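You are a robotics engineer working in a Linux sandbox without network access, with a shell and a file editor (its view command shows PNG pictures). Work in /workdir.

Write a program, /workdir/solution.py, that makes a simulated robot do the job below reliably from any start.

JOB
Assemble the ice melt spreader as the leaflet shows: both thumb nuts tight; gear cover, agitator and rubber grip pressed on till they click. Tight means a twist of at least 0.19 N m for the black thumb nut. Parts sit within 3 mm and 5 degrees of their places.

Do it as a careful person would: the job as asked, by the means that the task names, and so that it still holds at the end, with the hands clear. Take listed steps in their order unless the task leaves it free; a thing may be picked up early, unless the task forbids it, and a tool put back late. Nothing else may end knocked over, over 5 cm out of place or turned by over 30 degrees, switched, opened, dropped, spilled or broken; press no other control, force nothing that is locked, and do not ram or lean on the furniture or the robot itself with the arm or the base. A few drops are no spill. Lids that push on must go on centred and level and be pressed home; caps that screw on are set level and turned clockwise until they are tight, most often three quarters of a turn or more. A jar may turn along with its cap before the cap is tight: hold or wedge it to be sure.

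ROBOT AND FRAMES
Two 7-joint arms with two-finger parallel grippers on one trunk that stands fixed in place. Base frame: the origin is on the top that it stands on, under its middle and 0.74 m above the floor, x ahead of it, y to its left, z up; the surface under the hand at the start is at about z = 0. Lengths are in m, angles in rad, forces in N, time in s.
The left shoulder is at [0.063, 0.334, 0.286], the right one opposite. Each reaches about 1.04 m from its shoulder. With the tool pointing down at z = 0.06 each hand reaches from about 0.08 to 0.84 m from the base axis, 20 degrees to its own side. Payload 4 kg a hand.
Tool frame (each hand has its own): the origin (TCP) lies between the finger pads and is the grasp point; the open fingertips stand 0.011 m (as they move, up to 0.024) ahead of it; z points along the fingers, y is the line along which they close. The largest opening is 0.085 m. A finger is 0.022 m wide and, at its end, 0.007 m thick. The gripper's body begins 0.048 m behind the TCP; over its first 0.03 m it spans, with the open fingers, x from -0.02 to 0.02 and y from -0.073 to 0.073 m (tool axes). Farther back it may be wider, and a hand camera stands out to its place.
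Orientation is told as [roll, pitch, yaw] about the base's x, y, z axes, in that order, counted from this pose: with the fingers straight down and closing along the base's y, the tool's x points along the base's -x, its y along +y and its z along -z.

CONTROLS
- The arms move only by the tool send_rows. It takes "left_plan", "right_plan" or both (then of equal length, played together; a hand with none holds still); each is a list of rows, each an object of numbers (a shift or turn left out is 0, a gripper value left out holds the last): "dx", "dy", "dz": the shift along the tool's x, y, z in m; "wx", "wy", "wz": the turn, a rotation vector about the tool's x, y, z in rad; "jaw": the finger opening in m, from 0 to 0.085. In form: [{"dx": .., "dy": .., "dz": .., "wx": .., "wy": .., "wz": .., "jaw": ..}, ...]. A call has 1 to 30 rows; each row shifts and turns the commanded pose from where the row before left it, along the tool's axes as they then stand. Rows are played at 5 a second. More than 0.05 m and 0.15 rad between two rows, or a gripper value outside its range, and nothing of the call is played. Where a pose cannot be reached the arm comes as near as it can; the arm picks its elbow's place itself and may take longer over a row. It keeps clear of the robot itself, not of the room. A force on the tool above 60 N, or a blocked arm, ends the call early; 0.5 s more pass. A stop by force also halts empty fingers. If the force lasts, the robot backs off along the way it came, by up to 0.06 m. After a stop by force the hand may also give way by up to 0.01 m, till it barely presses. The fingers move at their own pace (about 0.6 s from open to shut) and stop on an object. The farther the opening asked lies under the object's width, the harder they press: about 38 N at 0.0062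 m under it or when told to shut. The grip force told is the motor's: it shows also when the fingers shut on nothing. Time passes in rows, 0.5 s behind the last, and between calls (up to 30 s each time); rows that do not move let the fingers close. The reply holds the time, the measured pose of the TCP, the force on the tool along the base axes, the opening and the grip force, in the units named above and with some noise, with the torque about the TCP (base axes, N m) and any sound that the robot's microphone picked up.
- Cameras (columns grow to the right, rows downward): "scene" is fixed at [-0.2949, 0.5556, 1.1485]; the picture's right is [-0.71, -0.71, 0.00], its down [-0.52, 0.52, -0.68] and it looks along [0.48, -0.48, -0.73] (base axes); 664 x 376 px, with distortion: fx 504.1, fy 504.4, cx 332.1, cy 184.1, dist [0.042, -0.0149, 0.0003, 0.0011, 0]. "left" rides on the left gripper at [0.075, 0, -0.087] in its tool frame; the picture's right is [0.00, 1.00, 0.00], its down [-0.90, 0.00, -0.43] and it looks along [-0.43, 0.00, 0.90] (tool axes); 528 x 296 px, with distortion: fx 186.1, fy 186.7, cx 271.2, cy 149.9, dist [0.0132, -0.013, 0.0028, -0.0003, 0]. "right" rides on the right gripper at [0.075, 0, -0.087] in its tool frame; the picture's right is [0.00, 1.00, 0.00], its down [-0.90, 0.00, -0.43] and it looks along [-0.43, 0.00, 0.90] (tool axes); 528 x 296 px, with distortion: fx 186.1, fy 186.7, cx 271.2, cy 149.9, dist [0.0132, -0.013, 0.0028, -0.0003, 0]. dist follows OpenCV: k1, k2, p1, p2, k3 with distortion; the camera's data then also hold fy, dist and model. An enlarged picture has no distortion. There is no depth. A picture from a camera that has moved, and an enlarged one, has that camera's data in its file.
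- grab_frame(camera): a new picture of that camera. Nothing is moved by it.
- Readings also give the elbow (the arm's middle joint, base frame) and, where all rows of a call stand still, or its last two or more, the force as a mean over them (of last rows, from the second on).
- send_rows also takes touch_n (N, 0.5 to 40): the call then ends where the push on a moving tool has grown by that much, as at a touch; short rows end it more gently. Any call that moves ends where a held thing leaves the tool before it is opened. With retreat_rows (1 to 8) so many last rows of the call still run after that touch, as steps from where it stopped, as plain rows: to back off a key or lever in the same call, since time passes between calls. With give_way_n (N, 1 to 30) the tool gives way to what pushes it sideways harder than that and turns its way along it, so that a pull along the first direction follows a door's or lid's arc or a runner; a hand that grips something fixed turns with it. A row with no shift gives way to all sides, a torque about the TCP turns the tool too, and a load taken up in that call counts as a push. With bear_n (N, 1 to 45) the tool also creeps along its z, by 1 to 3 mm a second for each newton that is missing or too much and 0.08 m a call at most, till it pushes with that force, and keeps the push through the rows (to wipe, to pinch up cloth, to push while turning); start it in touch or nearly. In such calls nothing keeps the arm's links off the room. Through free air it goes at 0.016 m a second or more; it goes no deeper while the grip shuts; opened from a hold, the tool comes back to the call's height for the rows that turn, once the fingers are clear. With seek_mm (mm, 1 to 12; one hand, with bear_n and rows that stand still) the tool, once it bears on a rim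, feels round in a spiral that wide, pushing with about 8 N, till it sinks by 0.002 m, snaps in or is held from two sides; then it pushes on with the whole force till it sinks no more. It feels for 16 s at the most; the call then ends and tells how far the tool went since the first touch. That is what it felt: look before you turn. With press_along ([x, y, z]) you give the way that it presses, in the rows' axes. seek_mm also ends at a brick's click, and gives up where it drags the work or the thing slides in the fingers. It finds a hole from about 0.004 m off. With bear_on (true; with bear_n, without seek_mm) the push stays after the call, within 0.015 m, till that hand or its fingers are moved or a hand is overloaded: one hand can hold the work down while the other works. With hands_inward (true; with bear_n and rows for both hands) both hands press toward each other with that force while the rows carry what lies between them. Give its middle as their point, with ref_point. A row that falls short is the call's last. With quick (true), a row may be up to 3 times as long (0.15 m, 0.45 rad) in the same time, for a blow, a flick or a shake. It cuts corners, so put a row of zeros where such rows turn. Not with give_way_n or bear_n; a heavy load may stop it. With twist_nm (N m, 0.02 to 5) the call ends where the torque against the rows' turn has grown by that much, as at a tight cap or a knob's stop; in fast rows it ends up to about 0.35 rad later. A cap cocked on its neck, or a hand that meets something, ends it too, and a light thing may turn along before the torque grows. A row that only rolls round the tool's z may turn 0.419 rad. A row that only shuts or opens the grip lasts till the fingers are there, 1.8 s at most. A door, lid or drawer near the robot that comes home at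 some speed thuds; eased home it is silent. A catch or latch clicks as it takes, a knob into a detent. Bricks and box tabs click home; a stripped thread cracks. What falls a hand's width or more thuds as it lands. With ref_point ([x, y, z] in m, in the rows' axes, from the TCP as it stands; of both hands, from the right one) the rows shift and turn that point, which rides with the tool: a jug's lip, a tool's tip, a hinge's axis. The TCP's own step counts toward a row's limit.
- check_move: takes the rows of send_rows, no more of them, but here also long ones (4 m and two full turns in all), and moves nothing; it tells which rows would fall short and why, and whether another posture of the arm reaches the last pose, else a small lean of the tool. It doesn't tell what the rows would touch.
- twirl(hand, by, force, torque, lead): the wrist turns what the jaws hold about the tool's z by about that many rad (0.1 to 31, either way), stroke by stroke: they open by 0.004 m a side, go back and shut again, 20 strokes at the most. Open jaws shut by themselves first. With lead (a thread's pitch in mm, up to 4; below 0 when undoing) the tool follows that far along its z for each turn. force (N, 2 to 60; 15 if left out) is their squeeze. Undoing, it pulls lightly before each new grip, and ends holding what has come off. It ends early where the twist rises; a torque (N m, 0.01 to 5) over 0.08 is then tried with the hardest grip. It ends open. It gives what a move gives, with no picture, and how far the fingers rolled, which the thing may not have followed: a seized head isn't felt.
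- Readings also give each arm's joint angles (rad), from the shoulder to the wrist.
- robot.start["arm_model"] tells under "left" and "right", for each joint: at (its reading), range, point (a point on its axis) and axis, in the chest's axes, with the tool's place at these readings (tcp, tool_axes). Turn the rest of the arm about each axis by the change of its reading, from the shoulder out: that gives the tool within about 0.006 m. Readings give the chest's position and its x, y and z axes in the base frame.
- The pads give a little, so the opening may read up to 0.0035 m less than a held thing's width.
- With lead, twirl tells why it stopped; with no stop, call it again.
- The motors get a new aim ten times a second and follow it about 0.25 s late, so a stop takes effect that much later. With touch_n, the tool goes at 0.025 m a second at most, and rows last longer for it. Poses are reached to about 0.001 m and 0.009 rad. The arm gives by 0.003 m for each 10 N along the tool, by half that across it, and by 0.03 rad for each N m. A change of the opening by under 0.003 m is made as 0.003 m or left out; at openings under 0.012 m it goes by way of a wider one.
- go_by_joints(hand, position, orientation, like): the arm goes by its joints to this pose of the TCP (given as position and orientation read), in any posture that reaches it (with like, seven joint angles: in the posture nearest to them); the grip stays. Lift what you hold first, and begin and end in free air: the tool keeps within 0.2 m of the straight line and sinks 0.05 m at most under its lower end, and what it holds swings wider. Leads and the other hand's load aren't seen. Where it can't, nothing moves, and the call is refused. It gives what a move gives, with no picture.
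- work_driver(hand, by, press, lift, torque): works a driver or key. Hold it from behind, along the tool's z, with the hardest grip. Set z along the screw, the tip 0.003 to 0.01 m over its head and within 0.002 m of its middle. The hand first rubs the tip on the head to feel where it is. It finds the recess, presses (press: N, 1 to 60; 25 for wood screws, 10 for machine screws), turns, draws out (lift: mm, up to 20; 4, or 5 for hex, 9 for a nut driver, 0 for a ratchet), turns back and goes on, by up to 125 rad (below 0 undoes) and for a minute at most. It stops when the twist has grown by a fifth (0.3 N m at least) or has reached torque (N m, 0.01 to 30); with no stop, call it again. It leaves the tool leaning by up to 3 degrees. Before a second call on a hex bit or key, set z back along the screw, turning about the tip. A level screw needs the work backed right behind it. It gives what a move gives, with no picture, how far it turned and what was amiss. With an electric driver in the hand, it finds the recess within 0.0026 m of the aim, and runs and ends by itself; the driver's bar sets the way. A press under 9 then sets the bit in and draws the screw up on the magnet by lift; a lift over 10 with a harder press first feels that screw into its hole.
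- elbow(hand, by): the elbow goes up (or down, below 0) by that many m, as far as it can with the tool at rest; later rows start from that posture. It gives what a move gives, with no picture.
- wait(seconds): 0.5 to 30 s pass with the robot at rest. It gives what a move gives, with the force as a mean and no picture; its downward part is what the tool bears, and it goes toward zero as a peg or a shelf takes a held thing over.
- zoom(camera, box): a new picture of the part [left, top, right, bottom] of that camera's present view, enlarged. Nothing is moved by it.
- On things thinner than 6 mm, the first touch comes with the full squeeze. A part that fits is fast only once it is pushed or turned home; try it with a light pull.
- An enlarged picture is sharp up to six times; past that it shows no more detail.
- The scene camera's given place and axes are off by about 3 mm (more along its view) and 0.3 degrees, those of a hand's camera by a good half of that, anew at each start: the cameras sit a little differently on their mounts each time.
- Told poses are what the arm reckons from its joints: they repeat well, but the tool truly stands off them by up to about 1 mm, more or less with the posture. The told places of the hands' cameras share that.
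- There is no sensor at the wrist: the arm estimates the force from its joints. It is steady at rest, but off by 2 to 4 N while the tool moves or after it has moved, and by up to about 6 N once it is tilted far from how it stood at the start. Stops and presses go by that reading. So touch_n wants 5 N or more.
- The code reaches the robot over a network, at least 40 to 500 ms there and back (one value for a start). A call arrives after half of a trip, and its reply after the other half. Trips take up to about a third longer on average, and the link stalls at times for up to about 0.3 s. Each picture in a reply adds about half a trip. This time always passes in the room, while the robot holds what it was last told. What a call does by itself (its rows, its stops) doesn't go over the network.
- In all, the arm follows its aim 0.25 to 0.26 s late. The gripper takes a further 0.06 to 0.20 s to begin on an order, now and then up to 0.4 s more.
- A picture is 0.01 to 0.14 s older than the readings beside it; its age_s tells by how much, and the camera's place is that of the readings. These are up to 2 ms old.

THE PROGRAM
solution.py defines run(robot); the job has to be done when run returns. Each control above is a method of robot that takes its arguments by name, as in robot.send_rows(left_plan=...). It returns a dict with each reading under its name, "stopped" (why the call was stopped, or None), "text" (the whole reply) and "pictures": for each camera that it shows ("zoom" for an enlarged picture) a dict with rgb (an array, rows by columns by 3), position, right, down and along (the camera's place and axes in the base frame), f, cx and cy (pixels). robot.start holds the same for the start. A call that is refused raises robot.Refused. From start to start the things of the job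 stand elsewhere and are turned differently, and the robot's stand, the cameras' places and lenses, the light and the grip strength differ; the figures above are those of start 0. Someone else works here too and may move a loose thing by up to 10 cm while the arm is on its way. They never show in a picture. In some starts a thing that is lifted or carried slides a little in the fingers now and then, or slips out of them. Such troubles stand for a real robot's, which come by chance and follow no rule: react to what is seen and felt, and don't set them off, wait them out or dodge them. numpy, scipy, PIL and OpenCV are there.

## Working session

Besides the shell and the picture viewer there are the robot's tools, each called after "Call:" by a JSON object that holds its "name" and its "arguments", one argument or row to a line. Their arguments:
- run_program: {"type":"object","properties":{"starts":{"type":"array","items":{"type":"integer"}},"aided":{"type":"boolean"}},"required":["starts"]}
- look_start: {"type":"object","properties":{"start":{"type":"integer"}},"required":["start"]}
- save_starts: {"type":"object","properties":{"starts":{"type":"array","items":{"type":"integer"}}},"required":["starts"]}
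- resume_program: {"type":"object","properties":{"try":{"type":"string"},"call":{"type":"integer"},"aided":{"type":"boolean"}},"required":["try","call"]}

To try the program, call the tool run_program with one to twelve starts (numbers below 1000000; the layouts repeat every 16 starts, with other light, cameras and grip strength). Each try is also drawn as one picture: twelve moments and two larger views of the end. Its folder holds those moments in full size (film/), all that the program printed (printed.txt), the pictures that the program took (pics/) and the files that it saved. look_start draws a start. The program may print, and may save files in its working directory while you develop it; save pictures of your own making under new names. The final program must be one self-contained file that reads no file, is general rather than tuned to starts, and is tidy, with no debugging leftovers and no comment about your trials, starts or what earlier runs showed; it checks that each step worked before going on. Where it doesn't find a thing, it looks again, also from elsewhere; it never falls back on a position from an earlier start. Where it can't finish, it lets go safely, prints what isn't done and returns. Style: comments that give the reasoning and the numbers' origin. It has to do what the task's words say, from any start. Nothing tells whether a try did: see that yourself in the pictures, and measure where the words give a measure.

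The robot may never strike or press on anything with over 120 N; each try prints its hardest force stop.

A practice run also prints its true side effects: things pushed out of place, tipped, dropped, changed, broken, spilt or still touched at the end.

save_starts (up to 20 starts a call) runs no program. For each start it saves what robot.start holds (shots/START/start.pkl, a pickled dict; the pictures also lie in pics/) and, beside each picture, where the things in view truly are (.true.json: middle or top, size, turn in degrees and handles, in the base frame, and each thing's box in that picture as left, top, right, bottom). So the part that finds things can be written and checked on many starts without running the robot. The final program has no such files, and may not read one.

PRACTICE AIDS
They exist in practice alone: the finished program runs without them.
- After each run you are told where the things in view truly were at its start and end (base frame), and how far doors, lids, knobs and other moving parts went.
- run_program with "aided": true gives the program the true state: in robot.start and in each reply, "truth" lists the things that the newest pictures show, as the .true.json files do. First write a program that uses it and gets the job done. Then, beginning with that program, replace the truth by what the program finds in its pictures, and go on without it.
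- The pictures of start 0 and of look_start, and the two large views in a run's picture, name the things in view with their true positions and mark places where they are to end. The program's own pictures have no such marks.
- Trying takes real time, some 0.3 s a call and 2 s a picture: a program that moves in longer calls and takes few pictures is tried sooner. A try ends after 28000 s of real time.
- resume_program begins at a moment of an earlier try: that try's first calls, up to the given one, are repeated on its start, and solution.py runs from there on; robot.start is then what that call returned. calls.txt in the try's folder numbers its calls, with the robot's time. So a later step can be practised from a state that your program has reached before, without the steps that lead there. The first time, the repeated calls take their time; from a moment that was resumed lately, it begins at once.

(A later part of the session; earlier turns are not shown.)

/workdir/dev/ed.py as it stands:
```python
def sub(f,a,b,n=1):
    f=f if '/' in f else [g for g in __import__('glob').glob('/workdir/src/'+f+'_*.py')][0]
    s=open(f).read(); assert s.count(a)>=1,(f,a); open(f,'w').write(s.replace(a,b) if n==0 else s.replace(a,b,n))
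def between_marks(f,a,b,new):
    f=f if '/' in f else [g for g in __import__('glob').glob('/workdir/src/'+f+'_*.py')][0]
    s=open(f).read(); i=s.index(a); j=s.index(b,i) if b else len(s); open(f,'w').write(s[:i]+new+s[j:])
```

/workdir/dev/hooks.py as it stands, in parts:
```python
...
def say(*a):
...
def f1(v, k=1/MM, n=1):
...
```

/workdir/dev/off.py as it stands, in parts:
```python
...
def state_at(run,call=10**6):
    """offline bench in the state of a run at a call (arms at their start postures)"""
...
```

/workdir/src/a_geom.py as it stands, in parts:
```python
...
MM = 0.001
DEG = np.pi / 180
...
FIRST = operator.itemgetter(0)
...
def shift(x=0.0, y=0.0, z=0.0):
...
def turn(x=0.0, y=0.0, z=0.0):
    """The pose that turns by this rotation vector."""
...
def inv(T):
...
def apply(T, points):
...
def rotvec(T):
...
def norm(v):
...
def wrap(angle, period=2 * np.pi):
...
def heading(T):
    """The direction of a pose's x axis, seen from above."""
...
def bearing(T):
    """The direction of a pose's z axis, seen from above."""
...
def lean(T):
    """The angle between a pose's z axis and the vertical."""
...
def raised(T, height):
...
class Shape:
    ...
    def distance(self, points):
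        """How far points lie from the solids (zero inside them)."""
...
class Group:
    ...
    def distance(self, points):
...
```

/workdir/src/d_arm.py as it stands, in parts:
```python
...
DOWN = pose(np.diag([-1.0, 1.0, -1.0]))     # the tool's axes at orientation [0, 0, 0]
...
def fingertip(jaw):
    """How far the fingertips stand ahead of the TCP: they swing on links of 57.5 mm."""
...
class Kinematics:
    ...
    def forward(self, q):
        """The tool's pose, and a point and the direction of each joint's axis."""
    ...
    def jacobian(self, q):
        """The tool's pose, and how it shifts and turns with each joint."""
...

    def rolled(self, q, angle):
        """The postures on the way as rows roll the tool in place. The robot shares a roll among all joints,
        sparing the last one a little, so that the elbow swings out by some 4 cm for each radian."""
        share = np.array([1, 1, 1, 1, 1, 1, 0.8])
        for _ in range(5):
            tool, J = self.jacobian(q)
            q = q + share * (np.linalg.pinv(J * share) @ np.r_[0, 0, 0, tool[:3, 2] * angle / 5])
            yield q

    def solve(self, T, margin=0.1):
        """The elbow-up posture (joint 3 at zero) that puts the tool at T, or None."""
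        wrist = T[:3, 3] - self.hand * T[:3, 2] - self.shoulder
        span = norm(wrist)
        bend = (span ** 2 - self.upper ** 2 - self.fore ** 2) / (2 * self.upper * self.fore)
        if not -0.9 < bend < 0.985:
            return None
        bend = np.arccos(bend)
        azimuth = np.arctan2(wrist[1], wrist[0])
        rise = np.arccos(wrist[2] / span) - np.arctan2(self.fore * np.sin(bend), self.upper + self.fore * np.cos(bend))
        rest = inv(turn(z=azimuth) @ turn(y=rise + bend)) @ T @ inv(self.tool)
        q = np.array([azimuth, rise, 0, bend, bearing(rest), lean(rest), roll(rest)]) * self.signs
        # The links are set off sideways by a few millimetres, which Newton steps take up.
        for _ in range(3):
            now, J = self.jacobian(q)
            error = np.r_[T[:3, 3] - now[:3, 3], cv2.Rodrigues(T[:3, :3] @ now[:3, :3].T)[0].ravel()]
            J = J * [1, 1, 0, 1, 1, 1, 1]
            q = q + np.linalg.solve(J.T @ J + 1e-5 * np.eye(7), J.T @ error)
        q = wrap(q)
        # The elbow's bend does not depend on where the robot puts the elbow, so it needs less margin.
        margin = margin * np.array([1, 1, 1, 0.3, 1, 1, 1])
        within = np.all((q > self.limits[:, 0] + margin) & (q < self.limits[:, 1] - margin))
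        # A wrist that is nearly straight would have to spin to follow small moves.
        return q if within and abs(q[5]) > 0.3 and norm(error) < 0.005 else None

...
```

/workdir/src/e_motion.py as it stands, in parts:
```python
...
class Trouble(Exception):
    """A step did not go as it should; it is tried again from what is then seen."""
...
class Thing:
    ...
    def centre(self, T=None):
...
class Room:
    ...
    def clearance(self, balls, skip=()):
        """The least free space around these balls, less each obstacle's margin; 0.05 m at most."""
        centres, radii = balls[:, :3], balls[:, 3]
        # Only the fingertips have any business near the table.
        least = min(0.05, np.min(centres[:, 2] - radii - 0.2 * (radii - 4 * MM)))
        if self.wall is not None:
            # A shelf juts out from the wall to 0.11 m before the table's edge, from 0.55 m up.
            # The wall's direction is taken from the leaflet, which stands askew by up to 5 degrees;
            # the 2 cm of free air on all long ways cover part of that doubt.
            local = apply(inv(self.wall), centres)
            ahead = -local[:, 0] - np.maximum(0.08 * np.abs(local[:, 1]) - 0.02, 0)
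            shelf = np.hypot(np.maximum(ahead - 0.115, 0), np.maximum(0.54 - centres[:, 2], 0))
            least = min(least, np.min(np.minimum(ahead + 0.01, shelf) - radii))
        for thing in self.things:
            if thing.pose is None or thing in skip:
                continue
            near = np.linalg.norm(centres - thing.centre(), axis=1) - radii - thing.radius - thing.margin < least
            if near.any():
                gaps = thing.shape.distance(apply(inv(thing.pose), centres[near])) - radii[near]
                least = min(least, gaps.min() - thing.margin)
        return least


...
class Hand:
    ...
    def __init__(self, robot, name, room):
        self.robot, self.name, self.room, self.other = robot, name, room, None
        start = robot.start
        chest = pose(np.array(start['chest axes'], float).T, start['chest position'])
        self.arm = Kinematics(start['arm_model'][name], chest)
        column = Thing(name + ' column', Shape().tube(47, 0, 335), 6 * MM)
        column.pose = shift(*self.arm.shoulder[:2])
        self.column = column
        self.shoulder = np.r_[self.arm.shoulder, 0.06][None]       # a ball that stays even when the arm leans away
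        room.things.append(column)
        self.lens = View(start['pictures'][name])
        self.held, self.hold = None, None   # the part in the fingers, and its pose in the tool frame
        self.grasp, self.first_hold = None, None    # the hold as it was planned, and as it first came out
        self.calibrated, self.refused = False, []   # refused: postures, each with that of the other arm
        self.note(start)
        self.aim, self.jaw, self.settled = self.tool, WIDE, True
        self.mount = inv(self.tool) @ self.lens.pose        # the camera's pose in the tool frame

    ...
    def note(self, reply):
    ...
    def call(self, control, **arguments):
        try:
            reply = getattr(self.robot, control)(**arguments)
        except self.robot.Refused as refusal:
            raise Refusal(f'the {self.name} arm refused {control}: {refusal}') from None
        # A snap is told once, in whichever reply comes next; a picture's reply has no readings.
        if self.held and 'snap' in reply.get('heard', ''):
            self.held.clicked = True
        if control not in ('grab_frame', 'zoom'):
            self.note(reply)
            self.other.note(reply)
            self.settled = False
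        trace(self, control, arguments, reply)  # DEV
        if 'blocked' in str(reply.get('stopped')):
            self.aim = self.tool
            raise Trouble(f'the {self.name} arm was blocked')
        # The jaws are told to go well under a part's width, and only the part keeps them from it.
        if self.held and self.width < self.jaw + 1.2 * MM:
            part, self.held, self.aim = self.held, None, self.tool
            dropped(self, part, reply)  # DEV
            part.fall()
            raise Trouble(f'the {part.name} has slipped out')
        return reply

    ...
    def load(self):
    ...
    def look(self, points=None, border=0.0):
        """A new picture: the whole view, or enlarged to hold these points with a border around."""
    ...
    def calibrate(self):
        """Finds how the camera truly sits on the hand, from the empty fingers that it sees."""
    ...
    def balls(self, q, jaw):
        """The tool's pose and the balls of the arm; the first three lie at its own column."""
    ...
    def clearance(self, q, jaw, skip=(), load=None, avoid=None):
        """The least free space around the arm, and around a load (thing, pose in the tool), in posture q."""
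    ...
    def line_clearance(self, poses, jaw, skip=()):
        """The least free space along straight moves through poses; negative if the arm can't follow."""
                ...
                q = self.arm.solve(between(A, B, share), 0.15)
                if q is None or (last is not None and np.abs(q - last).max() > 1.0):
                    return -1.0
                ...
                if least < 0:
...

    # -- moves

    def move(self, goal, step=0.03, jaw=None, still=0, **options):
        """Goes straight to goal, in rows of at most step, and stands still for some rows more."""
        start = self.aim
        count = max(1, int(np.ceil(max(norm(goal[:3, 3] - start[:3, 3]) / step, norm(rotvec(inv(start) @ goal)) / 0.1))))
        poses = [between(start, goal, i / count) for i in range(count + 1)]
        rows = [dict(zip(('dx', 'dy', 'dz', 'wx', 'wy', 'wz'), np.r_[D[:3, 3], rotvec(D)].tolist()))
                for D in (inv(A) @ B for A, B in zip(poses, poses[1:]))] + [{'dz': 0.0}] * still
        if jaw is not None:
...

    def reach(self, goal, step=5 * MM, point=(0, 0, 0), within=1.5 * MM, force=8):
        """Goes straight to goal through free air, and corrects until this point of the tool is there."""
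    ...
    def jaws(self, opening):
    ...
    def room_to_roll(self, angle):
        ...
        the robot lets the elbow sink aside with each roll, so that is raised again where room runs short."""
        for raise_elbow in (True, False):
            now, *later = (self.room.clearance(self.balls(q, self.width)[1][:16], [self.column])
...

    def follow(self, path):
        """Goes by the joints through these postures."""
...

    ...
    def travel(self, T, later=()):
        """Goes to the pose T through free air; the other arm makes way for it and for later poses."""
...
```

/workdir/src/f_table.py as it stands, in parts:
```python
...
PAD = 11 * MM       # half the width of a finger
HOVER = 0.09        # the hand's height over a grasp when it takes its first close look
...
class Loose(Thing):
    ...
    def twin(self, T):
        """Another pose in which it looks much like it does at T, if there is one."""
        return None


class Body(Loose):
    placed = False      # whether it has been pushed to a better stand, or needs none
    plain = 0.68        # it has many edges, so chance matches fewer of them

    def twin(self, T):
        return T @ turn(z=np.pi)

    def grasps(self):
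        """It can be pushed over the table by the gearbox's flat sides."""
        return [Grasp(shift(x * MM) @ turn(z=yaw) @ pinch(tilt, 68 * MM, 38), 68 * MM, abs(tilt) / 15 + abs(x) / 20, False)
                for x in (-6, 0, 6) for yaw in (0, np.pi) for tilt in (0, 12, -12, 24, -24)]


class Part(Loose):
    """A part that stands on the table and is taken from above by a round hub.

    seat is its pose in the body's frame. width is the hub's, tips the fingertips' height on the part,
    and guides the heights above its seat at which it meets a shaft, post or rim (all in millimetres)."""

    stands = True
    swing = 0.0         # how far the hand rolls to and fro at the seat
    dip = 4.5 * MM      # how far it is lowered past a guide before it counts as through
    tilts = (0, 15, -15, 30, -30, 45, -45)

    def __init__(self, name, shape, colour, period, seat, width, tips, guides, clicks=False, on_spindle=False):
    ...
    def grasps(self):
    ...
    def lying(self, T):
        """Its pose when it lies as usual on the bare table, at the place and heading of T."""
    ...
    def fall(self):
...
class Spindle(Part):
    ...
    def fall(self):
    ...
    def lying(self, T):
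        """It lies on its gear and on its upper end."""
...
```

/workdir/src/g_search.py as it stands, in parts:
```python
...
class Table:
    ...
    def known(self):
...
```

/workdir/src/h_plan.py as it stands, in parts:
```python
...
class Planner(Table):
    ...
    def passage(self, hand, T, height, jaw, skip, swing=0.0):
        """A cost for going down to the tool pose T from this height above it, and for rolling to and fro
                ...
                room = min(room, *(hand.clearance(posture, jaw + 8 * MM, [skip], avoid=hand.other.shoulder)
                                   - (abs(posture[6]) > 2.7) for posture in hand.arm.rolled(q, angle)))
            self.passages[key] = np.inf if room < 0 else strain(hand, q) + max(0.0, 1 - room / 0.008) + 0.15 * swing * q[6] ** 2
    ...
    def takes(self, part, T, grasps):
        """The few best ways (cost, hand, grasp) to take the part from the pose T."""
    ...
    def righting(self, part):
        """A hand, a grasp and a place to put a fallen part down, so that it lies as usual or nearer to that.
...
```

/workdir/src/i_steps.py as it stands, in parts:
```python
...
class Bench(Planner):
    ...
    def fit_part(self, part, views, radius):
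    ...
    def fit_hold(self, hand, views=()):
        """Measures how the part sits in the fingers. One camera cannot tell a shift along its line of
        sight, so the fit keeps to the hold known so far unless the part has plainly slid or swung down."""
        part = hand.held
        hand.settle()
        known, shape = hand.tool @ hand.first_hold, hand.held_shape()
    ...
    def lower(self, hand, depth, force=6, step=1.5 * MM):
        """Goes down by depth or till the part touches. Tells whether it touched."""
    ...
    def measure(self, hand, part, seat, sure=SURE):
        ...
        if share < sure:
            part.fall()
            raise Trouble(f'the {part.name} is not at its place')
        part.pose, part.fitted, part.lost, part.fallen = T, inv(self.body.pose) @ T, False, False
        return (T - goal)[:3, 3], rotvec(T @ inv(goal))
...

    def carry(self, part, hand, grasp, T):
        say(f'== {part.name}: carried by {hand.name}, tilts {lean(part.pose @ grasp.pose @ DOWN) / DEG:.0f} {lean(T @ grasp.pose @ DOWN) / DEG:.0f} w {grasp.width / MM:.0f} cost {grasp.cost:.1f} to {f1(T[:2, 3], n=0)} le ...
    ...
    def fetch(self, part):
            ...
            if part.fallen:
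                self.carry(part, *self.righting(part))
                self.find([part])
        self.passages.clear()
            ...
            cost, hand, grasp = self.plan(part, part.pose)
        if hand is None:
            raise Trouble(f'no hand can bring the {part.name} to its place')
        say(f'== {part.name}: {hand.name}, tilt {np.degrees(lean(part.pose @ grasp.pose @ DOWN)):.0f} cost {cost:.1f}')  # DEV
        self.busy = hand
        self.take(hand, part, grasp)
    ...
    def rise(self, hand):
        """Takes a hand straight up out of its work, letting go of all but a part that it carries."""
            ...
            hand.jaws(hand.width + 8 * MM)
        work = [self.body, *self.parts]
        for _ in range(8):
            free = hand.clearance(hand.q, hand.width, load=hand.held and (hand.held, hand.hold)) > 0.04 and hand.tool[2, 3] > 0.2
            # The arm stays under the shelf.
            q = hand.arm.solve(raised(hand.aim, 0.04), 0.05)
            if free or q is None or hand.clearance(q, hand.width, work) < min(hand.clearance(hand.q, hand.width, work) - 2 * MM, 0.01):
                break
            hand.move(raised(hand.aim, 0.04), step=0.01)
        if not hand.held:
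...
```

View /workdir/runs/080_start338/film.png

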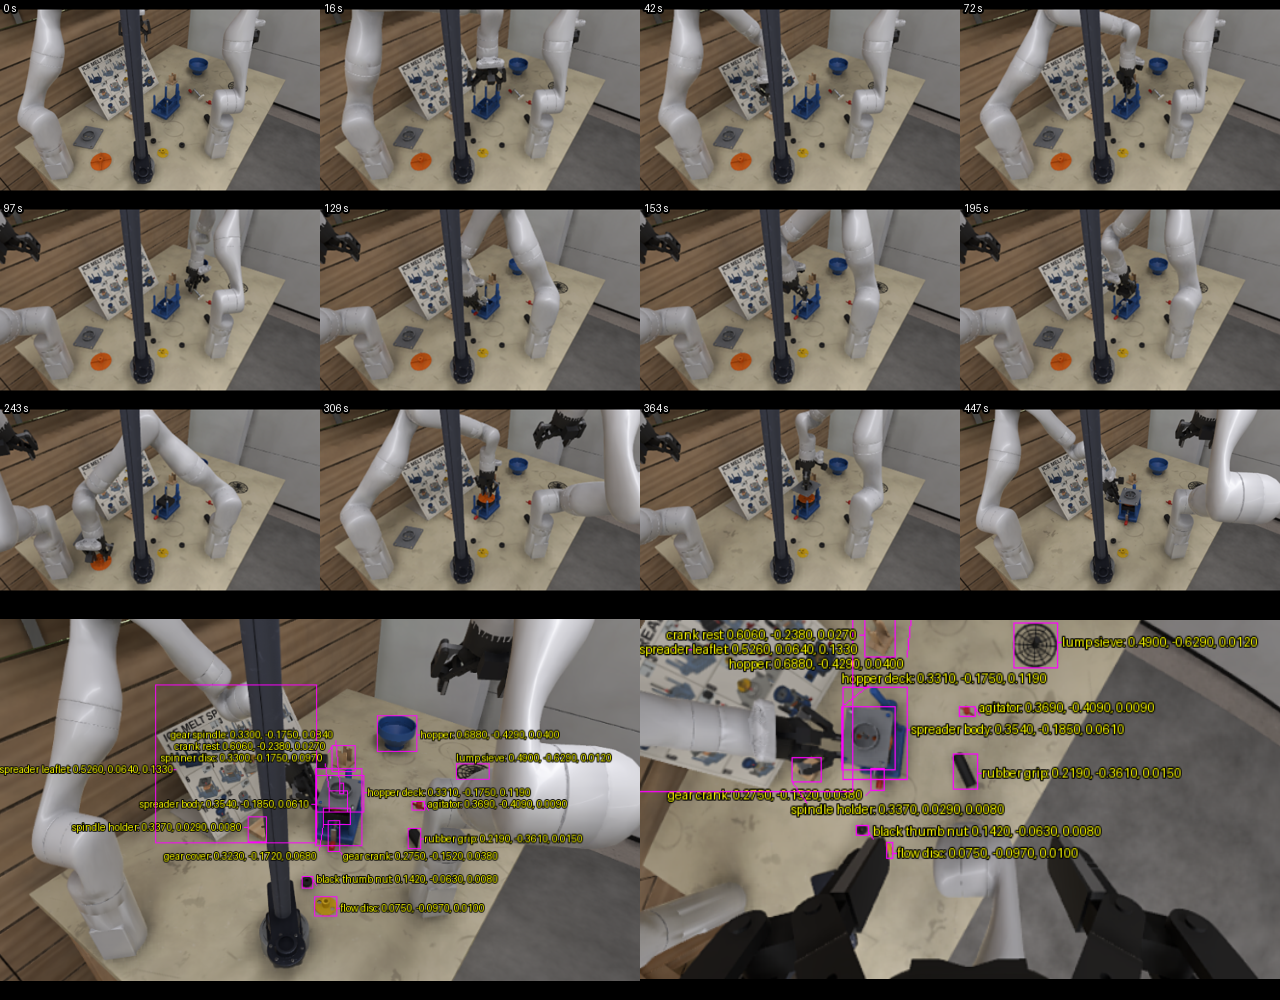

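```bash
cd /workdir && cat > /tmp/e.py <<'EOF'
exec(open('/workdir/dev/ed.py').read())
between_marks('d','    def rolled(self, q, angle):','    def solve(self','''    def following(self, q, move):
        """The postures on the way as rows move the tool (in its own frame). The robot shares a move among all
        joints, sparing the last one a little, so that even a roll swings the elbow out by 4 cm a radian."""
        share, goal = np.array([1, 1, 1, 1, 1, 1, 0.8]), self.forward(q)[0] @ move
        for left in range(5, 0, -1):
            tool, J = self.jacobian(q)
            q = q + share * (np.linalg.pinv(J * share) @ np.r_[(goal - tool)[:3, 3], rotvec(goal @ inv(tool))]) / left
            yield q

''')
sub('h','hand.arm.rolled(q, angle)','hand.arm.following(q, turn(z=angle))')
sub('e','''            shelf = np.hypot(np.maximum(ahead - 0.115, 0), np.maximum(0.54 - centres[:, 2], 0))
''','''            before, below = ahead - 0.115, 0.54 - centres[:, 2]
            shelf = np.hypot(np.maximum(before, 0), np.maximum(below, 0)) + np.minimum(np.maximum(before, below), 0)
''')
between_marks('e','''        for raise_elbow in (True, False):''','''    def follow(self, path):''','''        if self.free_share(turn(z=angle), 10 * MM) < 1:
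            self.call('elbow', hand=self.name, by=0.1)
        return angle * max(self.free_share(turn(z=angle), 10 * MM), 0.2)

''')
sub('e','''    # -- moves

''','''    def free_share(self, move, least):
        """What share of a move by rows leaves the arm's links this much room, or as much as they have."""
        now, *later = (self.room.clearance(self.balls(q, self.width)[1][:16], [self.column, self.held])
                       for q in (self.q, *self.arm.following(self.q, move)))
        return np.cumprod(np.array(later) > min(least, now - 2 * MM)).mean()

    # -- moves

''')
sub('e','''        start = self.aim
        count''','''        start = self.aim
        # The robot does not feel the room with its links till they lean on it. The balls are some 10 mm too fat.
        if self.free_share(inv(start) @ goal, -5 * MM) < 1:
            raise Trouble(f'the {self.name} arm has no room to move')
        count''')
sub('e','''        if control not in ('grab_frame', 'zoom'):
            self.note(reply)''','''        before = self.tool
        if control not in ('grab_frame', 'zoom'):
            self.note(reply)''')
sub('e','''            self.aim = self.tool
            raise Trouble(f'the {self.name} arm was blocked')''','''            self.aim, self.way_back = self.tool, before
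            raise Trouble(f'the {self.name} arm was blocked')''')
sub('e','''        self.note(start)
''','''        self.way_back = None                        # where the tool stood before a move that was blocked
        self.note(start)
''')
sub('i','''        work = [self.body, *self.parts]
        for _ in range(8):
            free = hand.clearance(hand.q, hand.width, load=hand.held and (hand.held, hand.hold)) > 0.04 and hand.tool[2, 3] > 0.2
            # The arm stays under the shelf.
            q = hand.arm.solve(raised(hand.aim, 0.04), 0.05)
            if free or q is None or hand.clearance(q, hand.width, work) < min(hand.clearance(hand.q, hand.width, work) - 2 * MM, 0.01):
                break
''','''        if hand.way_back is not None:
            back, hand.way_back = hand.way_back, None
            hand.move(back, step=0.01, touch_n=15)
        for _ in range(8):
            free = hand.clearance(hand.q, hand.width, load=hand.held and (hand.held, hand.hold)) > 0.04 and hand.tool[2, 3] > 0.2
            # The arm stays under the shelf.
            up = raised(hand.aim, 0.04)
            if free or hand.arm.solve(up, 0.05) is None or hand.free_share(inv(hand.aim) @ up, 10 * MM) < 1:
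                break
''')
between_marks('i','''        part = hand.held
        hand.travel(raised(T @ inv(hand.hold), HOVER), [T @ inv(hand.hold)])''','''    def carry(self''','''        part, planned = hand.held, T @ inv(hand.hold)
        hand.travel(raised(planned, HOVER), [planned])
        with contextlib.suppress(Askew):
            self.fit_hold(hand)
        # The hand makes up for a swing of the part only if it has room; else the part tips as it touches down.
        goal = T @ inv(hand.hold)
        if hand.line_clearance([hand.aim, raised(goal, 15 * MM), goal], hand.width + 16 * MM) < 0:
            goal = raised(planned, max(-apply(planned @ hand.hold, part.corners)[:, 2].min(), 0))
        hand.reach(raised(goal, 15 * MM))
        self.lower(hand, 30 * MM)
        tipped = part.tipped(part.pose)
        part.pose, hand.held = part.lying(part.pose), None
        hand.jaws(hand.width + 16 * MM)
        hand.move(raised(hand.aim, HOVER))
        # On its side it may roll or tip, and a part that has been righted may yet be upside down.
        if part.fallen or tipped > 8 * DEG:
            part.fall()
            self.rise(hand)

    def drag(self, part):
        """Draws a part out of a corner that leaves no room for the fingers, with their shut tips set on its top."""
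        hand, T, way = self.dragging(part)
        say(f'== {part.name}: dragged by {hand.name}, tilt {lean(T @ DOWN) / DEG:.0f} way {f1(way)}')  # DEV
        self.busy, before = hand, part.centre()
        hand.travel(raised(T, HOVER), [T])
        hand.calibrate()
        self.fit_part(part, [hand.look(apply(part.pose, part.outline), 18 * MM)], 14 * MM)
        T = shift(*part.centre() - before) @ T
        part.pose = shift(*way) @ part.pose
        part.fall()
        hand.jaws(0)
        hand.reach(raised(T, 8 * MM))
        if self.lower(hand, 16 * MM):
            hand.move(shift(*way) @ hand.aim, step=3 * MM, bear_n=6, press_along=(-hand.tool[2, :3]).tolist())
        hand.move(raised(hand.aim, 0.02), step=5 * MM)
        self.rise(hand)

''')
sub('i','''                self.carry(part, *self.righting(part))
''','''                righting = self.righting(part)
                if righting:
                    self.carry(part, *righting)
                else:
                    self.drag(part)
''')
sub('i','''        if hand is None:
            raise Trouble(f'no hand can bring''','''        if hand is None:
            if part.fitted is None and not self.takes(part, part.pose, part.grasps()):
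                self.drag(part)
            raise Trouble(f'no hand can bring''')
sub('h','''        part.fall()
        raise Trouble(f'no hand can right the {part.name}')
''','''        return None

    def dragging(self, part):
        """A hand, its pose with the shut fingertips on the part's top, and a shift that takes the part into the open."""
        points, others = apply(part.pose, part.bulk), [thing for thing in self.known() if thing is not part]
        top = points[points[:, 2] > points[:, 2].max() - 2 * MM]
        top = np.r_[min(top, key=lambda point: norm(point - top.mean(0)))[:2], points[:, 2].max()]

        def room(way):
            return min(thing.shape.distance(apply(inv(thing.pose), points[:200] + way)).min() for thing in others)

        least = min(room(0) + MM, 5 * MM)
        ways = [way for way in (turn(z=angle)[:3, 0] * 0.05 for angle in np.arange(24) * 15 * DEG)
                if all(room(way * share) > least for share in (0.2, 0.45, 0.7, 1))]
        tips = []
        for yaw, tilt in itertools.product(np.arange(12) * 30 * DEG, (0, 15, -15, 30, -30)):
            T = turn(z=yaw) @ turn(y=tilt * DEG) @ DOWN
            tips.append((abs(tilt) / 15, shift(*top) @ T @ shift(-np.sign(tilt) * np.sign(T[2, 0]) ** 2 * -PAD * 0, 0, -fingertip(0))))
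        for way in sorted(ways, key=lambda way: 0.2 * norm((top + way)[:2] - (0.4, 0)) - min(room(way), 0.04))[:4]:
            cost, hand, T = min(((cost + sum(self.passage(hand, at, HOVER, 0.0, part) for at in (T, shift(*way) @ T)), hand, T)
                                 for cost, T in tips for hand in self.hands), key=FIRST)
            if cost < np.inf:
                return hand, T, way
        if part.fallen:
            part.fall()     # its pose may be mistaken
        raise Trouble(f'no hand can get at the {part.name}')
''')
between_marks('h','''        tips = []
''','''        for way in sorted(ways''','''        # Fingers that lean touch with their lower corner.
        poses = [(abs(tilt) / 15, turn(z=yaw) @ turn(y=tilt * DEG) @ DOWN) for yaw in np.arange(12) * 30 * DEG for tilt in (0, 15, -15, 30, -30)]
        poses = [(cost, shift(*top) @ T @ shift(np.sign(round(T[2, 0], 3)) * PAD, 0, -fingertip(0))) for cost, T in poses]
''')
sub('h','for cost, T in tips for','for cost, T in poses for')
EOF
python3 /tmp/e.py; grep -n 'rolled' src/*.py; cat > /tmp/t.py <<'EOF'
exec(open('/workdir/dev/off.py').read())
b=state_at('080_start338',283); h=b.hands[0]
S=[]; f=open('/workdir/runs/080_start338/states.pkl','rb'); pickle.load(f)
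while True:
    try: S.append(pickle.load(f))
    except EOFError: break
old=[s for s in S if s['call']==281][0]; nut=b.parts[5]
tool=old['things'][6][0]@inv(old['hands'][0][2]); h.q=h.arm.solve(tool); h.tool=h.aim=tool
new=[s for s in S if s['call']==284][0]; end=new['things'][6][0]@inv(new['hands'][0][2])
print(f1(tool[:3,3]),f1(end[:3,3]), f1(rotvec(inv(tool)@end),1/DEG))
print([f1(b.room.clearance(h.balls(q,.025)[1][:16],[h.column,nut])) for q in (h.q,*h.arm.following(h.q,inv(tool)@end))])
b=state_at('080_start341'); p=b.parts[5]
for c in range(496,300,-1):
    b=state_at('080_start341',c); p=b.parts[5]
    if lean(p.pose)>1: break
p.fallen=True; print(c,f1(apply(inv(b.body.pose),p.centre())),lean(p.pose)/DEG, wrap(bearing(p.pose)-heading(b.body.pose))/DEG)
t=time.time(); hand,T,way=b.dragging(p); print(hand.name,f1(T[:3,3]),lean(T@DOWN)/DEG,f1(way),f1(apply(T,[(s*PAD,0,fingertip(0)) for s in (-1,1)])),f1(p.centre()),time.time()-t)
EOF
python3 /tmp/t.py; grep -A3 'DROPPED' runs/080_start341/log.txt | cut -c1-150;  grep -m1 -B6 'no hand can right' runs/080_start341/log.txt | cut -c1-150
```

```text
354.1 -161.1 109.5 354.5 -167.1 107.4 0.9 18.2 1.1
['50.0', '50.0', '50.0', '50.0', '50.0', '50.0']
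301 -55.6 -159.5 6.8 0.13007508005385823 151.24583795534906
right 377.3 -356.1 40.8 14.999999999999995 0.0 50.0 0.0 362.7 -347.6 20.3 381.1 -358.3 14.6 383.8 -354.7 7.1 0.9741969108581543
DROPPED black thumb nut at 419 -10 274 from body -66 187 274 ['carry', 'set_down', 'travel', 'follow', 'leg']
MISHAP the black thumb nut has slipped out Traceback (most recent call last):
  File "solution.py", line 2567, in fit
    return self.install(part)
  [362] t638 l go_by_joints  p 374.4 160.0 457.2 F 1 -1 0 Tz -0.01 w 85.2  
  [363] t642 l go_by_joints  p 112.6 328.7 491.2 F 2 -0 0 Tz 0.06 w 85.2  
  [364] t645 r go_by_joints  p 324.3 -248.6 346.3 F -1 -0 0 Tz -0.11 w 85.2  
  [365] t648 r go_by_joints  p 321.2 -153.3 103.5 F -0 0 0 Tz 0.07 w 85.2  
n111 fallen black thumb nut s0.75 d -0.1 -11.1 -1.5 r -84.5 55.3 81.3
  shares 0.75 0.86 lean 90 roll -4 low 1.2 at 378 -159 14
MISHAP no hand can right the black thumb nut Traceback (most recent call last):
```

```bash
cd /workdir; ls; wc -l src/*.py; cat dev/build.sh; cat dev/hooks.py; cat dev/tail11.py; cat dev/tail12.py
```

```text
__pycache__
bak
dev
pics
runs
shots
solution.py
src
start0
   273 src/a_geom.py
   146 src/b_parts.py
   222 src/c_vision.py
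   129 src/d_arm.py
   407 src/e_motion.py
   405 src/f_table.py
   357 src/g_search.py
   168 src/h_plan.py
   557 src/i_steps.py
  2664 total
#!/bin/bash
# build.sh tail.py : the sources plus a development tail
cd /workdir; cat src/[a-y]_*.py dev/hooks.py $1 > solution.py; python3 -m py_compile solution.py && echo built


import pickle, os, time, traceback
LOG = open('log.txt', 'w')
STATE = dict(calls=0, pics=0, truth={}, notes=0)
def say(*a):
    print(*a, file=LOG, flush=True)
def log(*a):
    print(*a, file=LOG, flush=True)
def f1(v, k=1/MM, n=1):
    return ' '.join(('%.' + str(n) + 'f') % (x * k) for x in np.ravel(v))
def trace(hand, control, arguments, reply):
    STATE['calls'] += 1; snapshot()
    if (control in ('zoom', 'grab_frame') or control == 'wait' and arguments['seconds'] == 0.5) and len(reply.get('heard', '')) == 0: return
    if control in ('zoom', 'grab_frame'): return print(f"  [{STATE['calls']}] picture heard {reply['heard']}", file=LOG, flush=True)
    opts = {k: (np.round(v, 2).tolist() if isinstance(v, list) else v) for k, v in arguments.items() if not k.endswith('_plan') and k not in ('position', 'orientation', 'like', 'hand')}
    extra = {k: v for k, v in reply.items() if not k.startswith(('left_', 'right_', 'chest', 'left joints', 'right joints', 'stopped')) and k not in ('t', 'text', 'pictures', 'truth', 'stopped')}
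    print(f"  [{STATE['calls']}] t{reply['t']:.0f} {hand.name[0]} {control} {opts or ''} p {f1(hand.tool[:3,3])} F {f1(hand.force,1,0)} Tz {reply[hand.name+'_torque'][2]:.2f} w {hand.width/MM:.1f} {str(reply['stopped'] or '').split('; the commanded')[0].replace('the force on the tool changed by as much as was asked', 'TOUCH')} {extra or ''}", file=LOG, flush=True)
def keep(view, picture):
    STATE['pics'] += 1
    view.number = STATE['pics']
def note(label, share, T, before, views, shape, others, point=(0, 0, 0), axes=np.eye(4)):
    STATE['notes'] += 1
    d = (apply(T, point) - apply(before, point)) @ axes[:3, :3]; r = rotvec(T @ inv(before)) @ axes[:3, :3]
    print(f"n{STATE['notes']} {label} s{share:.2f} d {f1(d)} r {f1(r, 1/DEG)}", file=LOG, flush=True)
    vs = [dict(rgb=cv2.imencode('.png', v.rgb)[1], pose=v.pose, f=v.f, centre=v.centre, screens=[(pack(s), t) for s, t in v.screens]) for v in views]
    pickle.dump(dict(label=label, T=T, before=before, views=vs, shape=pack(shape), others=[(pack(s), t) for s, t in others], axes=axes), open(f"n{STATE['notes']}.pkl", 'wb'))
def pack(s):
    if isinstance(s, Group): return [(pack(m), T) for m, T, _ in s.members]
    return {k: v for k, v in s.__dict__.items() if 'tags' not in k}
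def truth_pose(t):
    x, y, z = t['centre']; yaw = t['yaw'] * DEG; n = t['name']
    if n == 'spreader body': return upright(x, y, yaw) @ shift(.026)
    if n == 'gear cover': return upright(x, y, yaw) @ shift(-.0075)
    if n == 'gear spindle': return upright(x, y, yaw, .005)
    if n == 'rubber grip': return upright(x, y, yaw, .0145) @ turn(y=90 * DEG) @ shift(0, 0, -.045)
    if n == 'gear crank': return upright(x, y, yaw, z) @ turn(y=(90 - t['tilt']) * DEG) @ shift(-.0115, 0, -.046)
    if n == 'spreader leaflet': return upright(x, y, yaw + 90 * DEG)
    return upright(x, y, yaw)
def seed(bench, truth):
    truth = list(truth)
    for thing in bench.room.things:
        for t in truth:
            if t['name'] == thing.name and thing.pose is None:
                thing.pose = truth_pose(t); thing.lost = False; truth.remove(t); break
    L = bench.leaflet.pose
    if L is not None:
        bench.room.wall = L @ shift(.12)
def load_truth(robot):
    """the layouts repeat, so the saved starts tell where things are"""
    import json, glob
    n = int(STATE.get('layout', -1))
    if 'truth' in robot.start: STATE['truth0'] = list(robot.start['truth'])
    else: return
    body = [t for t in STATE['truth0'] if t['name'] == 'spreader leaflet'][0]
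    for f in glob.glob('/workdir/shots/*/pics/*.true.json'):
        ts = json.load(open(f))['things']
        if any(t['name'] == body['name'] and t['centre'] == body['centre'] for t in ts): STATE['truth0'] += ts
def against(thing, T):
    """error against the start truth, if there is any"""
    ts = [t for t in STATE.get('truth0', []) if t['name'] == thing.name]
    if not ts: return f1(thing.centre(T), n=0) + ' yaw %.0f' % (heading(T) / DEG)
    G = min(map(truth_pose, ts), key=lambda G: norm(thing.centre(G) - thing.centre(T)))
    r = rotvec(T @ inv(G)); p = getattr(thing, 'period', 2 * np.pi)
    a = wrap(r[2], p) if p else (np.arccos(np.clip(T[:3, 2] @ G[:3, 2], -1, 1)))
    return 'err ' + f1(thing.centre(T) - thing.centre(G), n=0) + ' yaw %.0f' % (a / DEG)
def stuck(h, wanted):
    load = h.held and (h.held, h.hold)
    say('STUCK start %.1f goal %.1f' % tuple(h.clearance(q, h.width, load=load) / MM for q in (h.q, wanted[0])), 'spots', len(h.other.retreats([q for q in wanted if q is not None])), f1(h.q, 1, 2), '|', f1(wanted[0], 1, 2), '|', f1(h.other.q, 1, 2))
def snapshot():
    b = STATE.get('bench')
    if b is None: return
    if 'states' not in STATE:
        STATE['states'] = open('states.pkl', 'wb'); pickle.dump({k: v for k, v in b.robot.start.items()}, STATE['states'])
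    s = dict(call=STATE['calls'], wall=b.room.wall, things=[(t.pose, getattr(t, 'fitted', None), t.margin) for t in b.room.things],
             hands=[(h.mount, h.held and b.parts.index(h.held), h.hold) for h in b.hands],
             more=dict(busy=b.hands.index(b.busy), pushed=b.body.placed, lost=[getattr(t, 'lost', None) for t in b.room.things], clicked=[p.clicked for p in b.parts],
                       hands=[(h.first_hold, h.grasp and tuple(h.grasp), h.jaw) for h in b.hands]))
    pickle.dump(s, STATE['states']); STATE['states'].flush()
class Shim:
    def __init__(self, robot, start): self._r, self.start = robot, start
    def __getattr__(self, k): return getattr(self._r, k)
def restore(robot, run, call=None):
    if call is None:    # the last call that had ended by now
        import re
        call = max(int(m[1]) for m in re.finditer(r'\[(\d+)\] t(\d+) ', open(f'/workdir/runs/{run}/log.txt').read()) if int(m[2]) <= round(robot.start['t']))
    f = open(f'/workdir/runs/{run}/states.pkl', 'rb'); start = pickle.load(f); last = None
    while True:
        try: s = pickle.load(f)
        except EOFError: break
        last = s
        if s['call'] > call: break
    b = Bench(Shim(robot, start)); b.room.wall = last['wall']
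    for t, (T, fitted, margin) in zip(b.room.things, last['things']):
        t.pose, t.margin, t.lost = T, margin, T is None
        if isinstance(t, Part): t.fitted = fitted
    r = robot.wait(seconds=0.5)
    for h, (mount, held, hold) in zip(b.hands, last['hands']):
        h.note(r); h.calibrated = True; h.mount, h.held, h.hold, h.aim, h.jaw = mount, None if held is None else b.parts[held], hold, h.tool, h.width
        if h.held: h.first_hold, h.grasp, h.jaw, b.busy = hold, Grasp(inv(hold), h.held.width, 0, True), max(h.width - 0.009, 0), h; h.note(r)
    m = last.get('more')
    if m:
        b.busy, b.body.placed = b.hands[m['busy']], True
        for t, lost in zip(b.room.things, m['lost']): t.lost = lost
        for p, c in zip(b.parts, m['clicked']): p.clicked = c
        for h, (fh, g, jaw) in zip(b.hands, m['hands']): h.first_hold, h.grasp, h.jaw = fh, g and Grasp(*g), jaw
    else:
        for p in b.parts: p.clicked = p.clicks and p.fitted is not None
    if b.parts[1].fitted is not None: b.parts[0].set_shape(spindle_shape(faces=()))
    STATE['calls'] = call + 1; STATE['bench'] = b
    return b
def aim_camera(hand, point, azimuth, elevation, distance, roll=0.0):
    """tool pose whose camera looks at point"""
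    d = -np.array([np.cos(azimuth) * np.cos(elevation), np.sin(azimuth) * np.cos(elevation), np.sin(elevation)])
    out = []
    for up in (1, -1):
        x = unit(np.cross(d, UP)) * up; y = np.cross(d, x)
        C = pose(np.c_[x, y, d], np.array(point) - d * distance) @ turn(x=roll)
        out.append(C @ inv(hand.mount))
    return out
def side_views(b, hand, point, azimuths, elevation, distance, border, shape, T, label='side'):
    views = []
    for a in azimuths:
        for G in [G for r in (0, 0.3, -0.3) for G in aim_camera(hand, point, a * DEG, elevation * DEG, distance, r)]:
            q = hand.arm.solve(G, 0.15)
            if q is None or hand.clearance(q, hand.width) < 0.015: continue
            try: hand.travel(G)
            except Trouble as e: continue
            views.append(hand.look(point, border)); break
    note(label, 0, T, T, views, shape, ())
    say(label, len(views), 'views')
def brief(r):
    return {k: v for k, v in r.items() if not k.startswith(('left_', 'right_', 'chest')) and k not in ('text', 'pictures', 'truth')}
def dropped(hand, part, reply):
    b = STATE.get('bench')
    say('DROPPED', part.name, 'at', f1(part.centre(), n=0), 'from body', f1(apply(inv(b.body.pose), part.centre()), n=0), [f.name for f in traceback.extract_stack()[-7:-2]])
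    for c in ('scene', hand.name):
        hand.robot.wait(seconds=1); STATE['calls'] += 2
        for t in hand.robot.grab_frame(camera=c).get('truth', []):
            if t['name'] == part.name: say('  LANDED', c, f1(t['centre'], n=0), 'tilt', t.get('tilt'), 'yaw', t['yaw'])


def run(robot):
    import re
    run, index = min([(abs(t - robot.start['t']), r, i) for t, r, i in ((175, '063_start317', 1), (1360, '063_start321', 10), (568, '037_start303', 2))])[1:]
    b = restore(robot, run)
    part = b.parts[index]
    for h in b.hands: h.held = None
    part.fall()
    b.rise(b.busy)
    try:
        b.fit(part)
        print('fitted')
    except Trouble as e:
        print('gave up', e)
    b.withdraw()

def run(robot):
    b = restore(robot, '078_start333', 329)
    crank = b.parts[1]; crank.fall()
    b.fit(crank); b.fit(b.parts[2])
```

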